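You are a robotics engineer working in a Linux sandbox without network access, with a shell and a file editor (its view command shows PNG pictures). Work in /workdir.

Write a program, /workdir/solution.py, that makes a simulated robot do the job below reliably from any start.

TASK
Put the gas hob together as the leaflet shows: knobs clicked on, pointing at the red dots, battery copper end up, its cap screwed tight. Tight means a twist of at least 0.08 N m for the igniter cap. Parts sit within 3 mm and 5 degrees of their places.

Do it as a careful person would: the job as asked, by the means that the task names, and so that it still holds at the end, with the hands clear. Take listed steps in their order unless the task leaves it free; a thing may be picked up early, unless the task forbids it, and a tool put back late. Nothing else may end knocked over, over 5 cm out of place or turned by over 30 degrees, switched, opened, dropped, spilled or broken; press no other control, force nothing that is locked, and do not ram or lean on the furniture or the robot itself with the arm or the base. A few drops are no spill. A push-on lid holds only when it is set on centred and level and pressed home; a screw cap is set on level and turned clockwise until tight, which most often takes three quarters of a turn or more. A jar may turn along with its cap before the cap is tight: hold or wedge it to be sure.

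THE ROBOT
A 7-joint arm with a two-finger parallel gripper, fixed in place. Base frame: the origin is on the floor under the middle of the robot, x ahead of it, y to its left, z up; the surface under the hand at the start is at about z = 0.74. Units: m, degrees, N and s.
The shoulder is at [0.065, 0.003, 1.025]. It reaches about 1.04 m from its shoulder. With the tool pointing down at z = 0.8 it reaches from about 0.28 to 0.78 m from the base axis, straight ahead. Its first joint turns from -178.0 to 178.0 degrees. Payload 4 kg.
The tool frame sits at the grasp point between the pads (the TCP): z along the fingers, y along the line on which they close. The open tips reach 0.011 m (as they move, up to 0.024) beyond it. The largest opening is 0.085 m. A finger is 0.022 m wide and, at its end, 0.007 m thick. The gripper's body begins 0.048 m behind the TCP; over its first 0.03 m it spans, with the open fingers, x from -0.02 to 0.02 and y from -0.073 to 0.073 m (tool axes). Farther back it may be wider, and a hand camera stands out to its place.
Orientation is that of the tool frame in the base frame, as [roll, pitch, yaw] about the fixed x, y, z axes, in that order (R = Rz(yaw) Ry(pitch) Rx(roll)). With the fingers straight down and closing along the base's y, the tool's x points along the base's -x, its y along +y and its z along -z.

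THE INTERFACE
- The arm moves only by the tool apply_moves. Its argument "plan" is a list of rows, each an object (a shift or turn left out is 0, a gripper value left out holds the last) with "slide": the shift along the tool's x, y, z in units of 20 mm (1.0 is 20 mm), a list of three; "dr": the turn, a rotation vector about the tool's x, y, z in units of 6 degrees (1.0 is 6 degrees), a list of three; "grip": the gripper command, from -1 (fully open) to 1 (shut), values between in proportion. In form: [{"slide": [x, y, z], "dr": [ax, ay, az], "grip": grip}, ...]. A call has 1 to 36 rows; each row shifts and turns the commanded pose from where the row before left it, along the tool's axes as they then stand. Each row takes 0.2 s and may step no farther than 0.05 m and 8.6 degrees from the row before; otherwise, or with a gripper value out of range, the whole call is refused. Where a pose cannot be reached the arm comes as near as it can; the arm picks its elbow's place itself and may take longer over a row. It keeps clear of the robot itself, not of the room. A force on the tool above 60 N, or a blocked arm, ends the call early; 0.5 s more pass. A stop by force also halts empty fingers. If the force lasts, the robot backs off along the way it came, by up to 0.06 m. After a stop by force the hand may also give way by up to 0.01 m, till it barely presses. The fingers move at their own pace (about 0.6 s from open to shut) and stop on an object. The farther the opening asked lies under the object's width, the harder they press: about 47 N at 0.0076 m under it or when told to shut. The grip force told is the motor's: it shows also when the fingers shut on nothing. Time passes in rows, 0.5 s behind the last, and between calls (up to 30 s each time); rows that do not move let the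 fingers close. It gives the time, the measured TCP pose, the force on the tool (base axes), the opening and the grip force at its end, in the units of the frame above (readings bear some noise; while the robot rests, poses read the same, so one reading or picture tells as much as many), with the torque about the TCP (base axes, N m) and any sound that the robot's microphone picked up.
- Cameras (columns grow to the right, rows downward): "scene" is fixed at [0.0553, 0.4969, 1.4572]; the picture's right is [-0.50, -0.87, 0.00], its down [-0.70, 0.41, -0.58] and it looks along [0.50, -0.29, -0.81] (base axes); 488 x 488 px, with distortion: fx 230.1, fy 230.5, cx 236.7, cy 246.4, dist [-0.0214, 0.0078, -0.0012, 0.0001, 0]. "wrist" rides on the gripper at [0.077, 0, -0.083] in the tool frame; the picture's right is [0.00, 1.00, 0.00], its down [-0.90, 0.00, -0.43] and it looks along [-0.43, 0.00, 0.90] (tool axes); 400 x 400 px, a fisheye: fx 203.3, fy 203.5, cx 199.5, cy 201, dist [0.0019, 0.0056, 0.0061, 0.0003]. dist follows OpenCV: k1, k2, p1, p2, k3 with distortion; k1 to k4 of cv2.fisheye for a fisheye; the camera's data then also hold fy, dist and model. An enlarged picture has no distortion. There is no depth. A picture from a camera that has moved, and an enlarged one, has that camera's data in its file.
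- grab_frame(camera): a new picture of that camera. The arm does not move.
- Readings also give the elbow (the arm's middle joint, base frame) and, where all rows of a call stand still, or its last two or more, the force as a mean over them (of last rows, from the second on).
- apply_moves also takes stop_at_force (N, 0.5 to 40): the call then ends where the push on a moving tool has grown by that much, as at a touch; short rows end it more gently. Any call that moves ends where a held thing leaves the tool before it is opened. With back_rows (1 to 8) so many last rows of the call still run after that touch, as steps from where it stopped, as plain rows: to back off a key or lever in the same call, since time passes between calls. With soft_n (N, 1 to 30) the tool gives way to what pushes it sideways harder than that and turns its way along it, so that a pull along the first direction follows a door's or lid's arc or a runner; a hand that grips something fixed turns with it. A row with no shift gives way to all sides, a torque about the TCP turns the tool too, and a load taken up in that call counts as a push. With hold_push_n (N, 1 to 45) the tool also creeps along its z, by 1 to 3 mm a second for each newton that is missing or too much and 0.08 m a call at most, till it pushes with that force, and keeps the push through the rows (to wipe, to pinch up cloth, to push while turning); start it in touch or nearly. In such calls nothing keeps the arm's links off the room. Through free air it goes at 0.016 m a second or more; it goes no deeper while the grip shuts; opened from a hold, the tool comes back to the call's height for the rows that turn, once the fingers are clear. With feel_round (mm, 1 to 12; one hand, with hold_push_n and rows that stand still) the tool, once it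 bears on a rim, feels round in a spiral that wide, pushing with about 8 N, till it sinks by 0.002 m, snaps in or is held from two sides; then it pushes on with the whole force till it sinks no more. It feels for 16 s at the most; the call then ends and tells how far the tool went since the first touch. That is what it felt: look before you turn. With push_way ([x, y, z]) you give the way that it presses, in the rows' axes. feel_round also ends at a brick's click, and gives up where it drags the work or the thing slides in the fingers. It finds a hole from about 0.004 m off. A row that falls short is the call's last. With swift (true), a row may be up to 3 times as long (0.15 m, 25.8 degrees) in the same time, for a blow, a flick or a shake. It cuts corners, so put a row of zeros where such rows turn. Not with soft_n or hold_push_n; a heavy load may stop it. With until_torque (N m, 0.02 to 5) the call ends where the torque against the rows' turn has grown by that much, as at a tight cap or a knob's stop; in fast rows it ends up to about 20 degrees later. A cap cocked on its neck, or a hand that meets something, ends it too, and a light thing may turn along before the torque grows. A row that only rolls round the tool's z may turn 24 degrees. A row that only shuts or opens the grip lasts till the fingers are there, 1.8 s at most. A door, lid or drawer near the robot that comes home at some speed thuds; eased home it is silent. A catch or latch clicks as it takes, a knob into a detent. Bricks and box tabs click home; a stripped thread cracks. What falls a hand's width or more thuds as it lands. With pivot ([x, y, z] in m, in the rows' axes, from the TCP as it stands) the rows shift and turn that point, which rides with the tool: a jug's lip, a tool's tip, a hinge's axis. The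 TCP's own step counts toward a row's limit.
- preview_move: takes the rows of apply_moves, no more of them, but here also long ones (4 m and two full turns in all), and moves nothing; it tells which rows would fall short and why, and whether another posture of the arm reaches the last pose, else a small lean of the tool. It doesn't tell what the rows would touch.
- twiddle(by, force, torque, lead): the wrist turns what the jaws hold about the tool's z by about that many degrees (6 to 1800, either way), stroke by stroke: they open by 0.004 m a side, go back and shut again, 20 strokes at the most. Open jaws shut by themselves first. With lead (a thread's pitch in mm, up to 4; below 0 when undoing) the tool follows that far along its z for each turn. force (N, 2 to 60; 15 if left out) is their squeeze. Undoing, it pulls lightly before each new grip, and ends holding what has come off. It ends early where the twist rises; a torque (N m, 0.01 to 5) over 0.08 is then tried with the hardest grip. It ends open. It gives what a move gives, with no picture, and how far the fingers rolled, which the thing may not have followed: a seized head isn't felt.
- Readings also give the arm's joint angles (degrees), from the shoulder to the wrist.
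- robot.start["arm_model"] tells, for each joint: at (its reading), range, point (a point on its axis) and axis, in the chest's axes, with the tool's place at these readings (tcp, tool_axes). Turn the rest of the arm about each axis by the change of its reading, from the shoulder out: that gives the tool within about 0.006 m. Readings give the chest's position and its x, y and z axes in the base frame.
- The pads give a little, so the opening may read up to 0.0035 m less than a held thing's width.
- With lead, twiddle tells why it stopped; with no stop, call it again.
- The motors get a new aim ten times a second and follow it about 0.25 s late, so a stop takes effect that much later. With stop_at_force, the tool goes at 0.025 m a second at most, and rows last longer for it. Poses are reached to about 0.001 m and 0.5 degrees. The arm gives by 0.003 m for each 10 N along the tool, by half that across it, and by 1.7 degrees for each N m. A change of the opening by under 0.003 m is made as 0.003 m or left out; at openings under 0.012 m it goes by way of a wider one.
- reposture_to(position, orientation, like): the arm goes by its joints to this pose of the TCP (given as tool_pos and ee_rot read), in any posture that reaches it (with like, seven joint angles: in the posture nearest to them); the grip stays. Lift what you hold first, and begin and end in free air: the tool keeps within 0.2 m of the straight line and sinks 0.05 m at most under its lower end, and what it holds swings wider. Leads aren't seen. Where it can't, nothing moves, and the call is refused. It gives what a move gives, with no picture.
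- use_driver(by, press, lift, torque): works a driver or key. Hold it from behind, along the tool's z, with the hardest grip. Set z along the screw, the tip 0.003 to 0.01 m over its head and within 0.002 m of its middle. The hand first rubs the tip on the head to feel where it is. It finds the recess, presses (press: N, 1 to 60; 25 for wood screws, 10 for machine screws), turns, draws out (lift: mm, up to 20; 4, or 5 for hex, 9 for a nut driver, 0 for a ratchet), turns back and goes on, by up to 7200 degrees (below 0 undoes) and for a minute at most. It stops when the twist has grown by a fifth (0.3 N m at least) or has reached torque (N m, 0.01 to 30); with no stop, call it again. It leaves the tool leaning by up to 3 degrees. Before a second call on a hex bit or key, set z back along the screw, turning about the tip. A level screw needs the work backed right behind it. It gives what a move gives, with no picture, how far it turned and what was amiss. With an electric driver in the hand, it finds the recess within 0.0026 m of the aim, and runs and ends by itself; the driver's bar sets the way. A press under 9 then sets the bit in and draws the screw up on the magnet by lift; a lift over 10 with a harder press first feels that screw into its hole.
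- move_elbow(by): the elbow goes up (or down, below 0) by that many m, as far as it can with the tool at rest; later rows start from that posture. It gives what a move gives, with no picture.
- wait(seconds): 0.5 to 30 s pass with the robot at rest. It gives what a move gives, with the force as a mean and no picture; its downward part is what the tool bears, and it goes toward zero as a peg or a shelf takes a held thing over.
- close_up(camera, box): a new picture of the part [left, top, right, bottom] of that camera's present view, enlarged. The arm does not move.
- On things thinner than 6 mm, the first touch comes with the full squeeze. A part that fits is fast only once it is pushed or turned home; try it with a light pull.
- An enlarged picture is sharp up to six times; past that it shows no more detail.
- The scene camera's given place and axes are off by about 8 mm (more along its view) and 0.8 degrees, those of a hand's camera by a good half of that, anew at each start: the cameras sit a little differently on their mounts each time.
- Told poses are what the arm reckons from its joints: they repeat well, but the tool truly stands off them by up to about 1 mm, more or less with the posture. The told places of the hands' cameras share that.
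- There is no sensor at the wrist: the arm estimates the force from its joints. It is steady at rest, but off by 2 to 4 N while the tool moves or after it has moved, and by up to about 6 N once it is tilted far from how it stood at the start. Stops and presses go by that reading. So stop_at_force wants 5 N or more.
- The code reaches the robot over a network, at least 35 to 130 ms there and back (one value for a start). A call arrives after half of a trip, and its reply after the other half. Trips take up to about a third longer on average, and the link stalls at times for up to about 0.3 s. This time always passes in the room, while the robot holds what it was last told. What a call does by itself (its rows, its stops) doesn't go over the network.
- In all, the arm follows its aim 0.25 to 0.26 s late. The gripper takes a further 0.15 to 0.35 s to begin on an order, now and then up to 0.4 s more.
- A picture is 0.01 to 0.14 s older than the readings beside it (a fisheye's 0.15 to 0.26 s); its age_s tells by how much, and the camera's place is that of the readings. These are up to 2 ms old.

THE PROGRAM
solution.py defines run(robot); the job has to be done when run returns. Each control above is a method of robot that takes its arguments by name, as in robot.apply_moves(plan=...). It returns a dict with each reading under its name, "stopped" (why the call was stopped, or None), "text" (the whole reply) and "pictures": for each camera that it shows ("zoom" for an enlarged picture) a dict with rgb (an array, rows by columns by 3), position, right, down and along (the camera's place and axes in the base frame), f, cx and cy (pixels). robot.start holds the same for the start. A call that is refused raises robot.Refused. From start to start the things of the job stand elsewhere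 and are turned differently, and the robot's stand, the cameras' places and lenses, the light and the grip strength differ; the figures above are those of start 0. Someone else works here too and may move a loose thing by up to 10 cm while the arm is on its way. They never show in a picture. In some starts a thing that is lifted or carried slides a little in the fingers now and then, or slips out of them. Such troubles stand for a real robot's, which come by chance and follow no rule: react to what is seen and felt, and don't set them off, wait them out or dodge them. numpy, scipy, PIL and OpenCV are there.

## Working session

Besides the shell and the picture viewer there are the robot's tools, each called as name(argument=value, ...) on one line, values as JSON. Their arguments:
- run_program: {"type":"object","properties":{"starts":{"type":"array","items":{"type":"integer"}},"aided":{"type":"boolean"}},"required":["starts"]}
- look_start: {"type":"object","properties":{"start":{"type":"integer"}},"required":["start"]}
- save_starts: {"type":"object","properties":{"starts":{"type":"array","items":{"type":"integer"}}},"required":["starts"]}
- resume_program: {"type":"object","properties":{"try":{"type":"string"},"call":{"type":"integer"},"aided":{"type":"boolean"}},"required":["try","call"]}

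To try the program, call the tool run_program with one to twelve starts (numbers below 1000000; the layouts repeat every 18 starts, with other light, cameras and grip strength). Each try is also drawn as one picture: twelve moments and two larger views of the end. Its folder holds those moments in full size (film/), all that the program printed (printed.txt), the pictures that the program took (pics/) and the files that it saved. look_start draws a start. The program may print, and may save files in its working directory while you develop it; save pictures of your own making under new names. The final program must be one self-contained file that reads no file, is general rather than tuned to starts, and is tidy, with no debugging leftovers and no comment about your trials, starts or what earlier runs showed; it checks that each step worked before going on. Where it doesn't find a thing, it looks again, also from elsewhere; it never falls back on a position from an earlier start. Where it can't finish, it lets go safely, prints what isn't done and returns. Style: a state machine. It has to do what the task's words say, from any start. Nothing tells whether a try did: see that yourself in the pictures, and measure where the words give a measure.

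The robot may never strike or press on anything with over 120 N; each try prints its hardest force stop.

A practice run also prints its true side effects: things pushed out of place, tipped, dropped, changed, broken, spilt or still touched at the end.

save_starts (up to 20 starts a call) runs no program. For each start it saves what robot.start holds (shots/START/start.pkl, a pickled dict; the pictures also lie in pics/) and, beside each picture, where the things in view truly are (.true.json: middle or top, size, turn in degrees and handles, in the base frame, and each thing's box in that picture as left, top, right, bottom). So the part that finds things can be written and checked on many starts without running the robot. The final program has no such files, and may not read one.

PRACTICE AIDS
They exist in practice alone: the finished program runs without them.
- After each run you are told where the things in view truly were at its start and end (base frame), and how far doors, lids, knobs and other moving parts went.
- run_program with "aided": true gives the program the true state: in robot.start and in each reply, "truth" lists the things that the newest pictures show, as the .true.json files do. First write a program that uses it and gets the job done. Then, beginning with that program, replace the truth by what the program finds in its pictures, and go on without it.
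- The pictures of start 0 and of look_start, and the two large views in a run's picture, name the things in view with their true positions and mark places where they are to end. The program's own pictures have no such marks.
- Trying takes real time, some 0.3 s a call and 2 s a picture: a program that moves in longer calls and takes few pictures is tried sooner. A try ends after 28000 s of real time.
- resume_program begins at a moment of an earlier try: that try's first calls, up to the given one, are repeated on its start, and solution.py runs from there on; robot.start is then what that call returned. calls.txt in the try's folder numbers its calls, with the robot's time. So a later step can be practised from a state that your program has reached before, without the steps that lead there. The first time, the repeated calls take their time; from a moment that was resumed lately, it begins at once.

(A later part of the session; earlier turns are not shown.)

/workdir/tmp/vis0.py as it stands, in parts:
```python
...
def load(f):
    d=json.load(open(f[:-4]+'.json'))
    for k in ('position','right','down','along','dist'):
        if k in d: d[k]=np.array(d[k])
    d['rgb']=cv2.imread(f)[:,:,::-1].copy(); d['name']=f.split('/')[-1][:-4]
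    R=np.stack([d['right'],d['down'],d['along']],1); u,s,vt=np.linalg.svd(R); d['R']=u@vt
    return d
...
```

```bash
cd /workdir && cat tmp/lib1.py && cat tmp/vis0.py && cat tmp/mont.py && ls runs tmp shots
```

```text
import numpy as np, cv2, pickle
from scipy.spatial.transform import Rotation as Rot
np.set_printoptions(precision=4,suppress=True,linewidth=150)
SH=np.array([0.06,0,1.025]); L1,L2,L3=0.4208,0.3143,0.3095
def rz(a): return Rot.from_euler('z',a,degrees=True).as_matrix()
def ry(a): return Rot.from_euler('y',a,degrees=True).as_matrix()
def att(h,lean=0): return rz(h)@np.diag([1.,-1,-1])@ry(lean)
def bearing(p): return np.degrees(np.arctan2(p[1],p[0]-0.06))
def ik(p,R):
    w=np.array(p)-L3*R[:,2]-SH; r=np.hypot(w[0],w[1]); D=np.linalg.norm(w)
    c=(D*D-L1*L1-L2*L2)/(2*L1*L2)
    if abs(c)>1: return None
    q4=np.arccos(c); q2=np.arctan2(r,w[2])-np.arctan2(L2*np.sin(q4),L1+L2*c); q1=np.degrees(np.arctan2(w[1],w[0]))
    M=(rz(q1)@ry(np.degrees(q2+q4))).T@R@rz(180)
    a,b,c=Rot.from_matrix(M).as_euler('ZYZ',degrees=True)
    return np.array([q1,np.degrees(q2),0,np.degrees(q4),-a,b,-c])
class Arm:
    def __init__(s,robot):
        s.r=robot; s.take(robot.start); s.grip=-1; s.log=[]
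    def take(s,r):
        if 'tool_pos' in r:
            s.p=np.array(r['tool_pos']); s.R=Rot.from_euler('xyz',r['ee_rot'],degrees=True).as_matrix(); s.last=r
        return r
    def rows(s,p,R,step=0.04,turn=8,p0=None,R0=None):
        p0=s.p if p0 is None else p0; R0=s.R if R0 is None else R0
        rv=Rot.from_matrix(R0.T@R).as_rotvec(degrees=True); d=np.array(p)-p0
        n=int(max(1,np.ceil(np.linalg.norm(d)/step),np.ceil(np.linalg.norm(rv)/turn)))
        out=[]
        for i in range(n):
            Ri=R0@Rot.from_rotvec(rv*i/n,degrees=True).as_matrix()
            out.append({'slide':(Ri.T@d/n/0.02).tolist(),'dr':(rv/n/6).tolist(),'grip':s.grip})
        return out
    def show(s,tag,r):
        print(tag,r['time_s'],r['tool_pos'],r['ee_rot'],r['ft_force'],r['gripper_width'],r['grasp_force'],r['joint angles'],r['stopped'] or '',[ (k,v) for k,v in r.items() if k not in ('time_s','tool_pos','ee_rot','ft_force','moment','gripper_width','grasp_force','joint angles','stopped','text','elbow','chest position','chest axes','truth','pictures')] or '')
    def go(s,p,R=None,step=0.04,turn=8,settle=2,**k):
        R=s.R if R is None else R
        rows=s.rows(p,R,step,turn)+[{'grip':s.grip}]*settle
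        for i in range(0,len(rows),36):
            r=s.take(s.r.apply_moves(plan=rows[i:i+36],**k))
        s.show(f'go {np.round(p,4)}',r)
        return r
    def post(s,p,R):
        r=s.take(s.r.reposture_to(position=list(map(float,p)),orientation=Rot.from_matrix(R).as_euler('xyz',degrees=True).tolist(),like=ik(p,R).tolist()))
        s.show('post',r)
    def pic(s,box=None):
        r=s.r.grab_frame(camera='wrist') if box is None else s.r.close_up(camera='wrist',box=box)
        return list(r['pictures'].values())[0]
    def cam(s):
        d=dict(s.r.start['pictures']['wrist']); a=np.radians(25.6)
        d['position']=s.p+s.R@[0.077,0,-0.083]; d['right']=s.R[:,1]; d['down']=s.R@[-np.cos(a),0,-np.sin(a)]; d['along']=s.R@[-np.sin(a),0,np.cos(a)]
        return d
    def zoom(s,P,rad):
        P=np.array(P); uv=project(s.cam(),[P+rad*np.array([np.cos(t),np.sin(t),0]) for t in np.arange(0,6.28,0.4)])
        lo=uv.min(0); hi=uv.max(0); c=(lo+hi)/2; h=max((hi-lo).max()/2,33)
        return s.pic([int(v) for v in np.clip([*(c-h),*(c+h)],0,400)])
def project(pic,P):
    P=np.atleast_2d(P)-pic['position']
    c=np.stack([P@pic['right'],P@pic['down'],P@pic['along']],1)
    if pic.get('model')=='fisheye':
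        r=np.hypot(c[:,0],c[:,1]); th=np.arctan2(r,c[:,2]); k=pic['dist']
        td=th*(1+k[0]*th**2+k[1]*th**4+k[2]*th**6+k[3]*th**8)
        s=td/np.maximum(r,1e-9)
        return np.stack([pic['f']*c[:,0]*s+pic['cx'],pic['fy']*c[:,1]*s+pic['cy']],1)
    return np.stack([pic['f']*c[:,0]/c[:,2]+pic['cx'],pic['f']*c[:,1]/c[:,2]+pic['cy']],1)
import json, glob, cv2, numpy as np
from scipy.spatial.transform import Rotation as Rot
from scipy.optimize import least_squares
np.set_printoptions(precision=4,suppress=True,linewidth=170)
def load(f):
    d=json.load(open(f[:-4]+'.json'))
    for k in ('position','right','down','along','dist'):
        if k in d: d[k]=np.array(d[k])
    d['rgb']=cv2.imread(f)[:,:,::-1].copy(); d['name']=f.split('/')[-1][:-4]
    R=np.stack([d['right'],d['down'],d['along']],1); u,s,vt=np.linalg.svd(R); d['R']=u@vt
    return d
def proj(pic,P,delta=np.zeros(6)):
    R=pic['R']@Rot.from_rotvec(delta[3:]).as_matrix(); p=pic['position']+pic['R']@delta[:3]
    c=(np.asarray(P)-p)@R
    if pic.get('model')=='fisheye':
        r=np.hypot(c[...,0],c[...,1]); th=np.arctan2(r,c[...,2]); k=pic['dist']
        td=th*(1+k[0]*th**2+k[1]*th**4+k[2]*th**6+k[3]*th**8)
        s=td/np.maximum(r,1e-9)
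        return np.stack([pic['f']*c[...,0]*s+pic['cx'],pic['fy']*c[...,1]*s+pic['cy']],-1)
    return np.stack([pic['f']*c[...,0]/c[...,2]+pic['cx'],pic['f']*c[...,1]/c[...,2]+pic['cy']],-1)
def ortho(pic,c,half,z,res,delta=np.zeros(6)):
    n=int(half/res); g=(np.arange(-n,n+1))*res
    X,Y=np.meshgrid(c[0]-g,c[1]-g,indexing='ij')
    uv=proj(pic,np.stack([X,Y,np.full_like(X,z)],-1),delta).astype(np.float32)
    return cv2.remap(pic['rgb'],uv[...,0],uv[...,1],cv2.INTER_LINEAR)
def dots(pic):
    im=pic['rgb'].astype(float); red=(im[...,0]-np.maximum(im[...,1],im[...,2]))/(im[...,0]+10)
    n,lab,st,ce=cv2.connectedComponentsWithStats((red>0.3).astype(np.uint8))
    out=[]
    for i in range(1,n):
        if not 4<=st[i,4]<3000: continue
        m=cv2.dilate((lab==i).astype(np.uint8),np.ones((5,5)))>0
        ring=(cv2.dilate(m.astype(np.uint8),np.ones((5,5)))>0)&~m
        if m[0].any() or m[-1].any() or m[:,0].any() or m[:,-1].any(): continue
        if np.percentile(im[...,2][ring],10)<110 or red[ring].max()>0.2: continue
        g=im[...,1]; w=np.clip(1-g/np.median(g[ring]),0,None)*m
        ys,xs=np.nonzero(m); w=w[m]
        out.append((xs@w/w.sum(),ys@w/w.sum()))
    return np.array(out).reshape(-1,2)
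def circ(c,r,n=72):
    t=np.arange(n)*2*np.pi/n
    return np.asarray(c)+r*np.stack([np.cos(t),np.sin(t),0*t],1)
def edges(pic,c,r,delta,search,pol,n=72,sig=1.0,minstep=0.03):
    "pol=+1: brighter outside"
    uv=proj(pic,circ(c,r,n),delta); uo=proj(pic,circ(c,r+0.0005,n),delta)
    t=np.roll(uv,-1,0)-np.roll(uv,1,0); nr=np.stack([t[:,1],-t[:,0]],1); nr/=np.linalg.norm(nr,axis=1,keepdims=True)
    nr*=np.sign(((uo-uv)*nr).sum(1))[:,None]
    px=pic['f']/((np.asarray(c)-pic['position'])@pic['along'])
    S=max(2,search*px); s=np.arange(-S,S+0.01,0.25)
    g=pic.setdefault('g',np.log(cv2.GaussianBlur(pic['rgb'].astype(np.float32).mean(2),(0,0),sig)+15))
    q=(uv[:,None]+s[None,:,None]*nr[:,None]).astype(np.float32)
    g=np.exp(g)
    f=lambda q:cv2.remap(g,q[...,0],q[...,1],cv2.INTER_CUBIC)
    a,b=f((q+0.7*nr[:,None]).astype(np.float32)),f((q-0.7*nr[:,None]).astype(np.float32))
    d=(a-b)*pol if pol else abs(a-b)
    k=d.argmax(1); i=np.arange(n)
    ok=(k>0)&(k<len(s)-1)&(q.min((1,2))>2)&(q.max((1,2))<397)&(d[i,k]/(a+b)[i,k]*2>minstep)
    return (uv+s[k,None]*nr)[ok],nr[ok],np.nonzero(ok)[0]
def hidden(pic,uv):
    x=(uv[:,0]-pic['cx'])/pic['f']; y=(uv[:,1]-pic['cy'])/pic['f']
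    return ((y>0.15)&(abs(x)>0.33))|(y>0.7)|(np.hypot(x,y)>2.2)
import sys, cv2, numpy as np, glob
# usage: mont.py out cols size [rot] files...
out=sys.argv[1]; cols=int(sys.argv[2]); size=int(sys.argv[3]); fs=sys.argv[4:]
rot=False
if fs[0]=='rot': rot=True; fs=fs[1:]
ims=[]
for f in fs:
    im=cv2.imread(f)
    if rot: im=im[::-1,::-1].copy()
    im=cv2.resize(im,(size,size),interpolation=cv2.INTER_CUBIC if im.shape[0]<size else cv2.INTER_AREA)
    cv2.putText(im,f.split('/')[-1][:-4],(3,14),0,0.45,(0,255,255),1)
    ims.append(im)
while len(ims)%cols: ims.append(np.zeros_like(ims[0]))
cv2.imwrite(out,np.vstack([np.hstack(ims[i:i+cols]) for i in range(0,len(ims),cols)]))
runs:
002_start1
003_start0
004_start0
005_start0
006_start0
007_start0
008_start0
009_start0
010_start0
011_start0

shots:
0
1
10
11
12
13
14
15
16
17
2
3
4
5
6
7
8
9

tmp:
ba0.py
ba1.py
ba2.py
ba3.py
ba4.py
core.py
d0.npy
hobpics.pkl
kin.py
lib0.py
lib1.py
m.png
m2.png
mont.py
ov.py
sheet.py
sheet_scene0.png
sheet_scene1.png
sheet_scene2.png
sheet_wrist0.png
sheet_wrist1.png
sheet_wrist2.png
vis0.py
```

View /workdir/tmp/sheet_scene0.png

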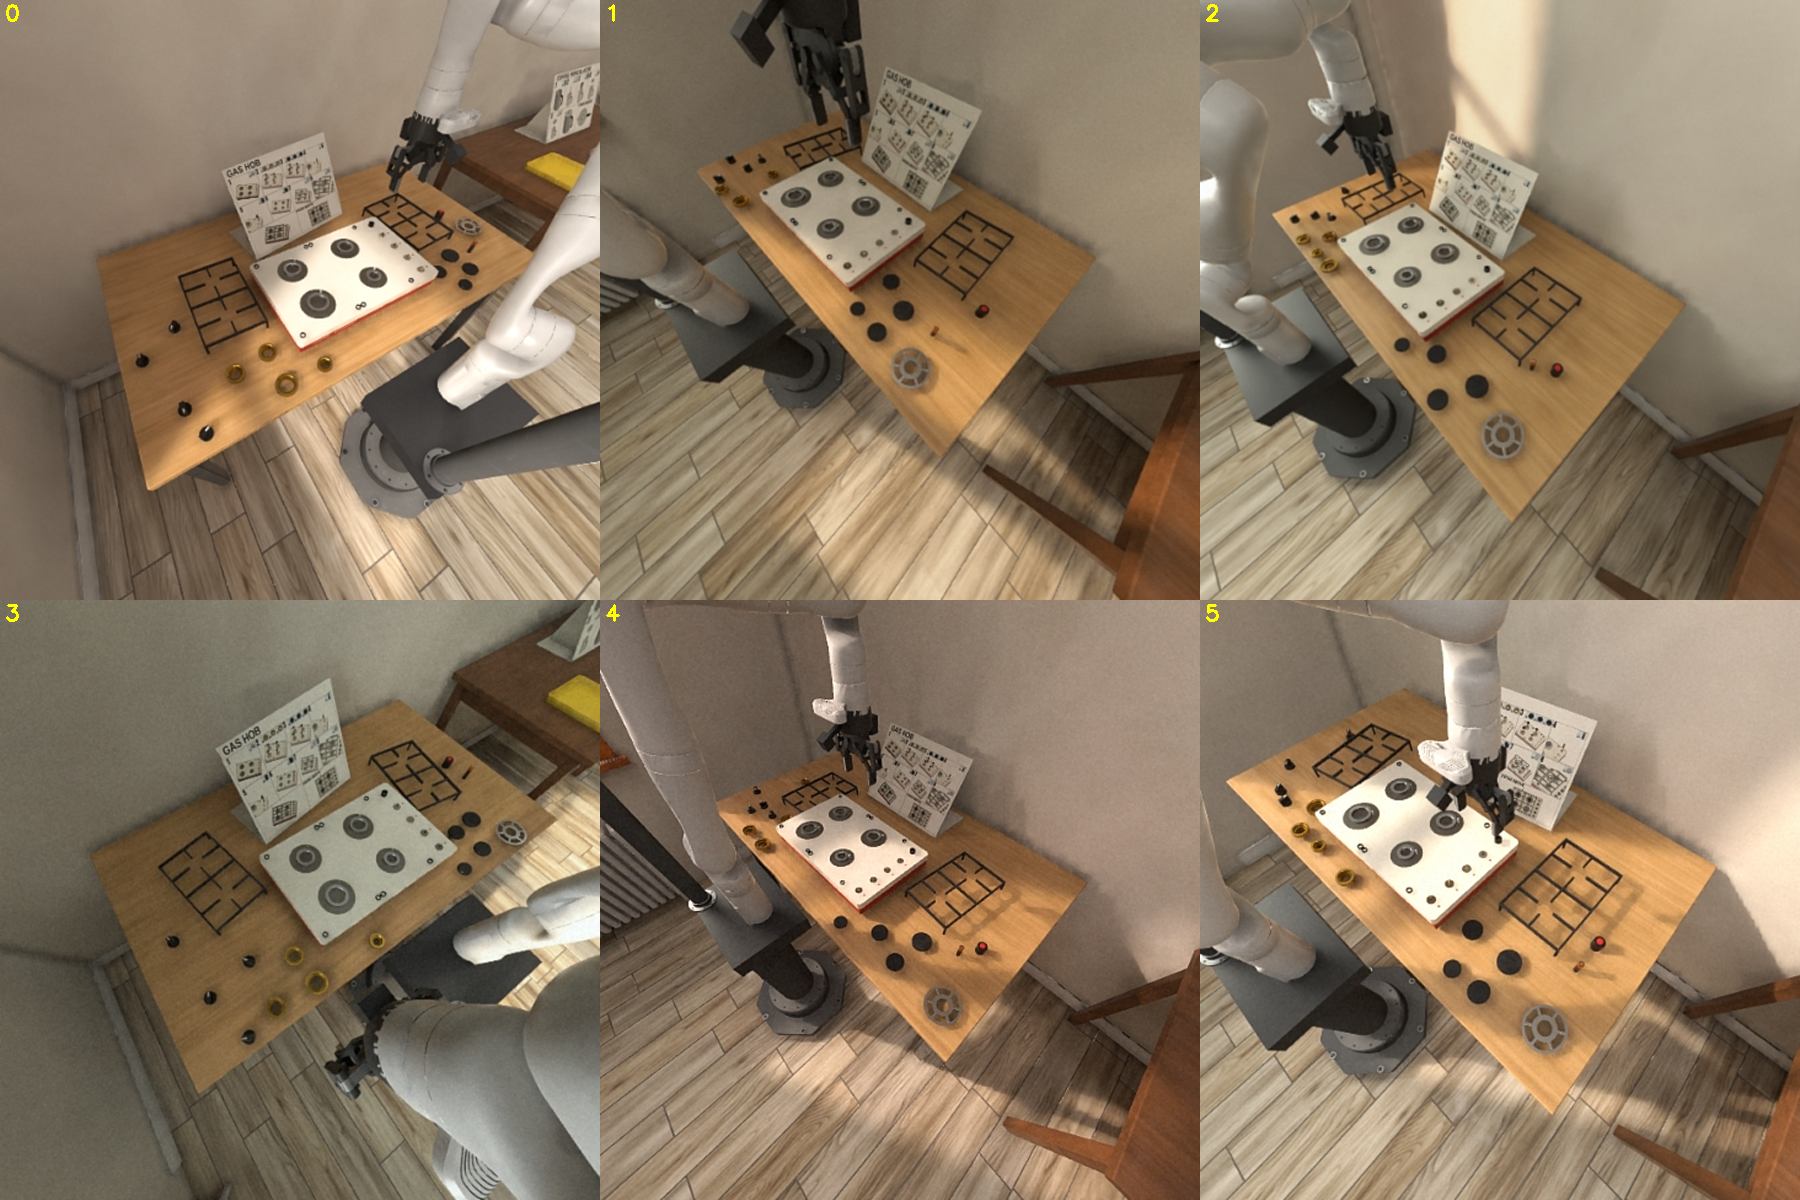

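```bash
cd /workdir && ls runs/006_start0/pics runs/007_start0/pics runs/010_start0/pics runs/011_start0/pics runs/011_start0 && cat solution.py && python3 -c "
import json
d=json.load(open([f for f in __import__('glob').glob('shots/3/pics/*scene*.true.json')][0]))
print(json.dumps(d)[:3000])"
```

```text
runs/006_start0/pics:
000_scene.json
000_scene.png
000_wrist.json
000_wrist.png
006_wrist.json
006_wrist.png
007_zoom.json
007_zoom.png
011_wrist.json
011_wrist.png
012_zoom.json
012_zoom.png
015_wrist.json
015_wrist.png
016_zoom.json
016_zoom.png
020_wrist.json
020_wrist.png
021_zoom.json
021_zoom.png
025_wrist.json
025_wrist.png
026_zoom.json
026_zoom.png
029_wrist.json
029_wrist.png
030_zoom.json
030_zoom.png
034_wrist.json
034_wrist.png
035_zoom.json
035_zoom.png
038_wrist.json
038_wrist.png
039_zoom.json
039_zoom.png
043_wrist.json
043_wrist.png

runs/007_start0/pics:
000_scene.json
000_scene.png
000_wrist.json
000_wrist.png
010_zoom.json
010_zoom.png
012_zoom.json
012_zoom.png
015_zoom.json
015_zoom.png
017_zoom.json
017_zoom.png
020_zoom.json
020_zoom.png
022_zoom.json
022_zoom.png
025_zoom.json
025_zoom.png
027_zoom.json
027_zoom.png
029_zoom.json
029_zoom.png
032_zoom.json
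032_zoom.png
034_zoom.json
034_zoom.png
036_zoom.json
036_zoom.png
039_wrist.json
039_wrist.png
040_zoom.json
040_zoom.png
041_zoom.json
041_zoom.png
045_wrist.json
045_wrist.png
046_zoom.json
046_zoom.png
047_zoom.json
047_zoom.png
048_scene.json
048_scene.png
055_zoom.json
055_zoom.png
057_zoom.json
057_zoom.png
060_zoom.json
060_zoom.png

runs/010_start0/pics:
000_scene.json
000_scene.png
000_wrist.json
000_wrist.png
007_zoom.json
007_zoom.png
011_zoom.json
011_zoom.png
017_zoom.json
017_zoom.png
022_zoom.json
022_zoom.png
026_zoom.json
026_zoom.png
031_zoom.json
031_zoom.png
036_zoom.json
036_zoom.png
041_zoom.json
041_zoom.png
046_zoom.json
046_zoom.png
051_zoom.json
051_zoom.png
058_zoom.json
058_zoom.png
063_zoom.json
063_zoom.png
068_zoom.json
068_zoom.png
073_zoom.json
073_zoom.png
078_zoom.json
078_zoom.png
083_zoom.json
083_zoom.png
088_zoom.json
088_zoom.png
092_zoom.json
092_zoom.png
093_zoom.json
093_zoom.png
094_zoom.json
094_zoom.png
095_zoom.json
095_zoom.png

runs/011_start0:
calls.txt
film
film.png
log.txt
pics
printed.txt
rec.json
solution.py

runs/011_start0/pics:
000_scene.json
000_scene.png
000_wrist.json
000_wrist.png
004_zoom.json
004_zoom.png
005_zoom.json
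005_zoom.png
007_zoom.json
007_zoom.png
008_zoom.json
008_zoom.png
011_zoom.json
011_zoom.png
012_zoom.json
012_zoom.png
014_zoom.json
014_zoom.png
015_zoom.json
015_zoom.png
import numpy as np, cv2, pickle
from scipy.spatial.transform import Rotation as Rot
np.set_printoptions(precision=4,suppress=True,linewidth=150)
SH=np.array([0.06,0,1.025]); L1,L2,L3=0.4208,0.3143,0.3095
def rz(a): return Rot.from_euler('z',a,degrees=True).as_matrix()
def ry(a): return Rot.from_euler('y',a,degrees=True).as_matrix()
def att(h,lean=0): return rz(h)@np.diag([1.,-1,-1])@ry(lean)
def bearing(p): return np.degrees(np.arctan2(p[1],p[0]-0.06))
def ik(p,R):
    w=np.array(p)-L3*R[:,2]-SH; r=np.hypot(w[0],w[1]); D=np.linalg.norm(w)
    c=(D*D-L1*L1-L2*L2)/(2*L1*L2)
    if abs(c)>1: return None
    q4=np.arccos(c); q2=np.arctan2(r,w[2])-np.arctan2(L2*np.sin(q4),L1+L2*c); q1=np.degrees(np.arctan2(w[1],w[0]))
    M=(rz(q1)@ry(np.degrees(q2+q4))).T@R@rz(180)
    a,b,c=Rot.from_matrix(M).as_euler('ZYZ',degrees=True)
    return np.array([q1,np.degrees(q2),0,np.degrees(q4),-a,b,-c])
class Arm:
    def __init__(s,robot):
        s.r=robot; s.take(robot.start); s.grip=-1; s.log=[]
    def take(s,r):
        if 'tool_pos' in r:
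            s.p=np.array(r['tool_pos']); s.R=Rot.from_euler('xyz',r['ee_rot'],degrees=True).as_matrix(); s.last=r
        return r
    def rows(s,p,R,step=0.04,turn=8,p0=None,R0=None):
        p0=s.p if p0 is None else p0; R0=s.R if R0 is None else R0
        rv=Rot.from_matrix(R0.T@R).as_rotvec(degrees=True); d=np.array(p)-p0
        n=int(max(1,np.ceil(np.linalg.norm(d)/step),np.ceil(np.linalg.norm(rv)/turn)))
        out=[]
        for i in range(n):
            Ri=R0@Rot.from_rotvec(rv*i/n,degrees=True).as_matrix()
            out.append({'slide':(Ri.T@d/n/0.02).tolist(),'dr':(rv/n/6).tolist(),'grip':s.grip})
        return out
    def show(s,tag,r):
        print(tag,r['time_s'],r['tool_pos'],r['ee_rot'],r['ft_force'],r['gripper_width'],r['grasp_force'],r['joint angles'],r['stopped'] or '',[ (k,v) for k,v in r.items() if k not in ('time_s','tool_pos','ee_rot','ft_force','moment','gripper_width','grasp_force','joint angles','stopped','text','elbow','chest position','chest axes','truth','pictures')] or '')
    def go(s,p,R=None,step=0.04,turn=8,settle=2,**k):
        R=s.R if R is None else R
        rows=s.rows(p,R,step,turn)+[{'grip':s.grip}]*settle
        for i in range(0,len(rows),36):
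            r=s.take(s.r.apply_moves(plan=rows[i:i+36],**k))
        s.show(f'go {np.round(p,4)}',r)
        return r
    def post(s,p,R):
        r=s.take(s.r.reposture_to(position=list(map(float,p)),orientation=Rot.from_matrix(R).as_euler('xyz',degrees=True).tolist(),like=ik(p,R).tolist()))
        s.show('post',r)
    def pic(s,box=None):
        r=s.r.grab_frame(camera='wrist') if box is None else s.r.close_up(camera='wrist',box=box)
        return list(r['pictures'].values())[0]
    def cam(s):
        d=dict(s.r.start['pictures']['wrist']); a=np.radians(25.6)
        d['position']=s.p+s.R@[0.077,0,-0.083]; d['right']=s.R[:,1]; d['down']=s.R@[-np.cos(a),0,-np.sin(a)]; d['along']=s.R@[-np.sin(a),0,np.cos(a)]
        return d
    def zoom(s,P,rad):
        P=np.array(P); uv=project(s.cam(),[P+rad*np.array([np.cos(t),np.sin(t),0]) for t in np.arange(0,6.28,0.4)])
        lo=uv.min(0); hi=uv.max(0); c=(lo+hi)/2; h=max((hi-lo).max()/2,33)
        return s.pic([int(v) for v in np.clip([*(c-h),*(c+h)],0,400)])
def project(pic,P):
    P=np.atleast_2d(P)-pic['position']
    c=np.stack([P@pic['right'],P@pic['down'],P@pic['along']],1)
    if pic.get('model')=='fisheye':
        r=np.hypot(c[:,0],c[:,1]); th=np.arctan2(r,c[:,2]); k=pic['dist']
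        td=th*(1+k[0]*th**2+k[1]*th**4+k[2]*th**6+k[3]*th**8)
        s=td/np.maximum(r,1e-9)
        return np.stack([pic['f']*c[:,0]*s+pic['cx'],pic['fy']*c[:,1]*s+pic['cy']],1)
    return np.stack([pic['f']*c[:,0]/c[:,2]+pic['cx'],pic['f']*c[:,1]/c[:,2]+pic['cy']],1)
def run(robot):
    a=Arm(robot); out=open('log.txt','w')
    def show(tag,r): print(tag,r['time_s'],r['tool_pos'],r['ee_rot'],r['ft_force'],r['gripper_width'],r['stopped'],file=out)
    a.show=show
    a.post([0.45,0,1.08],att(0))
    S=robot.start['pictures']['scene']; import json
    P=np.array([0.36,0.36,1.13]); rec=[]
    uv=project(dict(S,model=None),P+[0,0,0.07])[0]
    for hd,lean,g in ((66,0,-1),(66,0,0.6),(-24,35,-1),(-24,35,0.6)):
        a.grip=g
        R=att(hd,0)
        v=S['position']-P; v/=np.linalg.norm(v)
        ax=np.cross(v,[0,0,1]); ax/=np.linalg.norm(ax)
        R=Rot.from_rotvec(ax*np.radians(30)).as_matrix()@R
        r=a.go(P,R)
        uv=project(dict(S,model=None),P-R[:,2]*0.08)[0]
        robot.close_up(camera='scene',box=[int(uv[0]-85),int(uv[1]-85),int(uv[0]+85),int(uv[1]+85)])
        a.pic([60,120,340,400])
        rec.append((r['tool_pos'],r['ee_rot'],r['gripper_width']))
    json.dump(rec,open('rec.json','w'))
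    a.go([0.5,0.09,0.95],att(0))
    for g in (1,0.7,0.3,0,-0.4,-0.75):
        a.grip=g
        a.go([0.5,0.09,0.845],att(0)); a.go([0.5,0.09,0.81],att(0),step=0.002,stop_at_force=6,settle=0)
        show('wait',a.take(robot.wait(seconds=0.5))); a.go([0.5,0.09,0.85],att(0))
    out.close()
{"time_s": 0.0, "things": [{"name": "large burner crown", "centre": [0.226, 0.419, 0.749], "size": [0.06, 0.06, 0.019], "yaw": 66.0, "tilt": 0, "foot_top_z": [0.74, 0.759], "box": [248, 301, 267, 321]}, {"name": "large burner cap", "centre": [0.352, -0.336, 0.747], "size": [0.062, 0.062, 0.014], "yaw": 177.0, "tilt": 0, "foot_top_z": [0.74, 0.754], "box": [376, 172, 391, 185]}, {"name": "medium burner crown", "centre": [0.237, 0.541, 0.749], "size": [0.052, 0.052, 0.019], "yaw": 165.0, "tilt": 0, "foot_top_z": [0.74, 0.759], "box": [216, 322, 233, 341]}, {"name": "medium burner cap", "centre": [0.345, -0.253, 0.747], "size": [0.054, 0.054, 0.014], "yaw": -111.0, "tilt": 0, "foot_top_z": [0.74, 0.754], "box": [364, 183, 378, 195]}, {"name": "small burner crown", "centre": [0.221, 0.214, 0.749], "size": [0.042, 0.042, 0.019], "yaw": -165.0, "tilt": 0, "foot_top_z": [0.74, 0.759], "box": [300, 271, 313, 283]}, {"name": "small burner cap", "centre": [0.236, -0.17, 0.747], "size": [0.044, 0.044, 0.014], "yaw": -91.0, "tilt": 0, "foot_top_z": [0.74, 0.754], "box": [372, 213, 384, 224]}, {"name": "medium burner crown", "centre": [0.317, 0.428, 0.749], "size": [0.052, 0.052, 0.019], "yaw": -62.0, "tilt": 0, "foot_top_z": [0.74, 0.759], "box": [232, 282, 247, 298]}, {"name": "medium burner cap", "centre": [0.252, -0.274, 0.747], "size": [0.054, 0.054, 0.014], "yaw": -94.0, "tilt": 0, "foot_top_z": [0.74, 0.754], "box": [385, 196, 400, 209]}, {"name": "pan grate", "centre": [0.646, 0.503, 0.761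], "size": [0.19, 0.29, 0.042], "yaw": -80.0, "tilt": 0, "foot_top_z": [0.74, 0.782], "box": [128, 187, 217, 273]}, {"name": "pan grate", "centre": [0.599, -0.292, 0.761], "size": [0.19, 0.29, 0.042], "yaw": -98.0, "tilt": 0, "foot_top_z": [0.74, 0.782], "box": [299, 114, 376, 172]}, {"name": "coffee pot trivet", "centre": [0.241, -0.403, 0.746], "size": [0.1, 0.1, 0.012], "yaw": 1.0, "tilt": 0, "foot_top_z": [0.74, 0.752], "box": [402, 178, 429, 199]}, {"name": "igniter battery", "centre": [0.499, -0.473, 0.765], "size": [0.014, 0.014, 0.05], "yaw": -72.0, "tilt": 0, "foot_top_z": [0.74, 0.79], "box": [376, 135, 386, 146]}, {"name": "hob knob", "centre": [0.217, 0.636, 0.751], "size": [0.034, 0.034, 0.023], "yaw": 65.0, "tilt": 0, "foot_top_z": [0.74, 0.763], "box": [196, 349, 208, 361]}, {"name": "hob knob", "centre": [0.377, 0.538, 0.751], "size": [0.034, 0.034, 0.023], "yaw": 35.0, "tilt": 0, "foot_top_z": [0.74, 0.763], "box": [197, 289, 208, 300]}, {"name": "hob knob", "centre": [0.354, 0.673, 0.751], "size": [0.034, 0.034, 0.023], "yaw": -28.0, "tilt": 0, "foot_top_z": [0.74, 0.763], "box": [165, 318, 176, 330]}, {"name": "hob knob", "centre": [0.547, 0.689, 0.751], "size": [0.034, 0.034, 0.023], "yaw": 18.0, "tilt": 0, "foot_top_z": [0.74, 0.763], "box": [134, 273, 146, 283]}]}
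```

```bash
cd /workdir && python3 - <<'E'
import pickle,json,glob,numpy as np
for s in range(18):
    d=pickle.load(open(f'shots/{s}/start.pkl','rb'))
    t=json.load(open(glob.glob(f'shots/{s}/pics/*scene*.true.json')[0]))
    print(s,d['chest position'],d['chest axes'][0],d['tool_pos'],d['ee_rot'],d['joint angles'],set(x['foot_top_z'][0] for x in t['things']))
t=json.load(open(glob.glob(f'shots/0/pics/*scene*.true.json')[0]))
for x in t['things']: print(x['name'],x['centre'],x['yaw'])
print(d.keys())
E
cat runs/011_start0/printed.txt | head; cat runs/011_start0/calls.txt | head -20; ls -la runs/002_start1
```

```text
0 [-0.0001, -0.0001, 1.0249] [1.0, 0.0004, 0.0] [0.4571, -0.0541, 1.0924] [-179.9, 0.1, 179.9] [119.9, -42.3, 78.8, 85.9, 42.4, 100.5, 144.6] {0.74}
1 [0.0001, 0.0002, 1.0247] [1.0, 0.0004, 0.0] [0.4365, -0.1452, 1.1203] [180.0, 0.0, 180.0] [3.0, 12.8, 32.0, 79.8, -6.7, 89.3, -151.6] {0.74}
2 [-0.0001, 0.0, 1.0248] [1.0, 0.0004, 0.0] [0.4599, -0.0187, 1.1054] [-180.0, 0.1, 180.0] [124.9, -40.9, 79.3, 83.8, 41.2, 101.6, 141.1] {0.74}
3 [0.0001, -0.0001, 1.025] [1.0, 0.0, 0.0] [0.1361, 0.4338, 1.0873] [179.9, 0.1, -179.9] [80.9, 17.5, 1.5, 77.8, -0.4, 84.6, 100.6] {0.74}
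4 [0.0001, 0.0001, 1.0247] [1.0, 0.0004, 0.0] [0.446, -0.1118, 1.1055] [-180.0, 0.0, -179.9] [-2.1, 12.0, 18.4, 82.3, -3.8, 86.2, -159.6] {0.74}
5 [0.0, 0.0, 1.0248] [1.0, 0.0004, 0.0] [0.5037, -0.2027, 1.0255] [-180.0, 0.0, -179.9] [-1.4, 28.1, 38.2, 78.3, -17.2, 79.4, -140.5] {0.74}
6 [-0.0001, 0.0001, 1.025] [1.0, 0.0, 0.0] [0.3244, 0.3258, 1.0189] [180.0, 0.0, 180.0] [49.8, 16.8, -1.2, 91.6, 0.4, 71.6, 128.8] {0.74}
7 [-0.0001, 0.0001, 1.0248] [1.0, 0.0004, 0.0] [0.4667, 0.2785, 1.0614] [180.0, 0.0, -180.0] [26.5, 26.1, -13.0, 70.5, 5.7, 83.9, 141.2] {0.74}
8 [0.0001, 0.0001, 1.0249] [1.0, 0.0, 0.0] [0.3632, 0.2818, 1.0846] [180.0, 0.0, -180.0] [37.2, 14.3, -7.3, 82.9, 1.8, 82.9, 135.5] {0.74}
9 [-0.0, -0.0001, 1.0248] [1.0, 0.0004, 0.0] [0.5317, -0.0473, 1.0248] [-180.0, 0.0, -179.9] [16.1, 25.5, 34.4, 81.3, -14.4, 77.6, -161.2] {0.74}
10 [-0.0, -0.0, 1.0247] [1.0, 0.0, 0.0] [0.4155, -0.1312, 1.1111] [180.0, -0.1, -180.0] [5.3, 9.2, 31.4, 85.5, -4.7, 86.7, -154.0] {0.74}
11 [0.0001, 0.0001, 1.0248] [1.0, 0.0004, 0.0] [0.5264, -0.1359, 1.0134] [180.0, 0.0, -180.0] [9.8, 29.1, 42.9, 80.5, -19.8, 78.0, -146.4] {0.74}
12 [0.0001, -0.0001, 1.0248] [1.0, 0.0004, 0.0] [0.2079, 0.3135, 1.1047] [-180.0, 0.0, -180.0] [64.4, 4.6, -0.1, 90.9, 0.0, 84.5, 115.5] {0.74}
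13 [0.0001, -0.0001, 1.0246] [1.0, 0.0, 0.0] [0.278, 0.3834, 1.0643] [-180.0, 0.0, -180.0] [57.9, 18.2, -3.3, 81.1, 1.1, 80.7, 118.8] {0.74}
14 [-0.0001, -0.0, 1.0249] [1.0, 0.0004, 0.0] [0.4214, 0.1838, 1.075] [180.0, 0.0, 180.0] [2.3, 15.9, -32.8, 85.2, 8.6, 81.4, 144.6] {0.74}
15 [-0.0, 0.0001, 1.0249] [1.0, 0.0004, 0.0] [0.5343, 0.0215, 1.0166] [180.0, 0.1, 180.0] [-30.7, 35.5, -59.1, 80.0, 30.3, 81.2, 152.0] {0.74}
16 [0.0, -0.0001, 1.0249] [1.0, 0.0004, 0.0] [0.4409, -0.1311, 1.0935] [-179.9, 0.0, 180.0] [-0.5, 12.5, 24.2, 84.4, -5.1, 84.2, -155.4] {0.74}
17 [0.0001, 0.0001, 1.0247] [1.0, 0.0004, 0.0] [0.3275, -0.2822, 1.0346] [179.9, -0.1, -180.0] [-46.5, 12.1, 0.3, 94.9, -0.1, 73.0, -133.2] {0.74}
large burner crown [0.282, 0.378, 0.749] 8.0
large burner cap [0.407, -0.358, 0.747] -2.0
medium burner crown [0.375, 0.481, 0.749] 31.0
medium burner cap [0.371, -0.261, 0.747] 2.0
small burner crown [0.281, 0.263, 0.749] -128.0
small burner cap [0.287, -0.296, 0.747] -7.0
medium burner crown [0.388, 0.379, 0.749] -96.0
medium burner cap [0.327, -0.368, 0.747] -99.0
pan grate [0.611, 0.427, 0.761] -92.0
pan grate [0.611, -0.332, 0.761] -87.0
coffee pot trivet [0.484, -0.545, 0.746] -70.0
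igniter battery [0.39, -0.442, 0.765] 93.0
hob knob [0.275, 0.599, 0.751] -63.0
hob knob [0.354, 0.626, 0.751] -180.0
hob knob [0.537, 0.69, 0.751] -9.0
hob knob [0.599, 0.582, 0.751] 147.0
dict_keys(['stopped', 'text', 'time_s', 'tool_pos', 'ee_rot', 'ft_force', 'moment', 'gripper_width', 'grasp_force', 'joint angles', 'elbow', 'chest position', 'chest axes', 'pictures', 'arm_model'])
1 8.0 s reposture_to
2 10.9 s apply_moves
3 11.0 s close_up
4 11.0 s close_up
5 12.7 s apply_moves
6 12.7 s close_up
7 12.8 s close_up
8 16.2 s apply_moves
9 16.2 s close_up
10 16.3 s close_up
11 17.4 s apply_moves
12 17.5 s close_up
13 17.5 s close_up
14 20.3 s apply_moves
15 21.8 s apply_moves
16 24.3 s apply_moves
17 25.3 s wait
18 26.5 s apply_moves
19 27.6 s apply_moves
20 30.0 s apply_moves
total 12
drwxr-xr-x  3 agent agent 4096 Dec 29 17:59 .
drwxr-xr-x 12 agent agent 4096 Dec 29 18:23 ..
drwxr-xr-x  2 agent agent 4096 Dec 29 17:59 pics
```

```bash
cd /workdir && python3 tmp/mont.py tmp/m.png 6 300 runs/010_start0/pics/*zoom.png runs/011_start0/pics/00[58]_zoom.png runs/011_start0/pics/004_zoom.png
```

```text
(no output)
```

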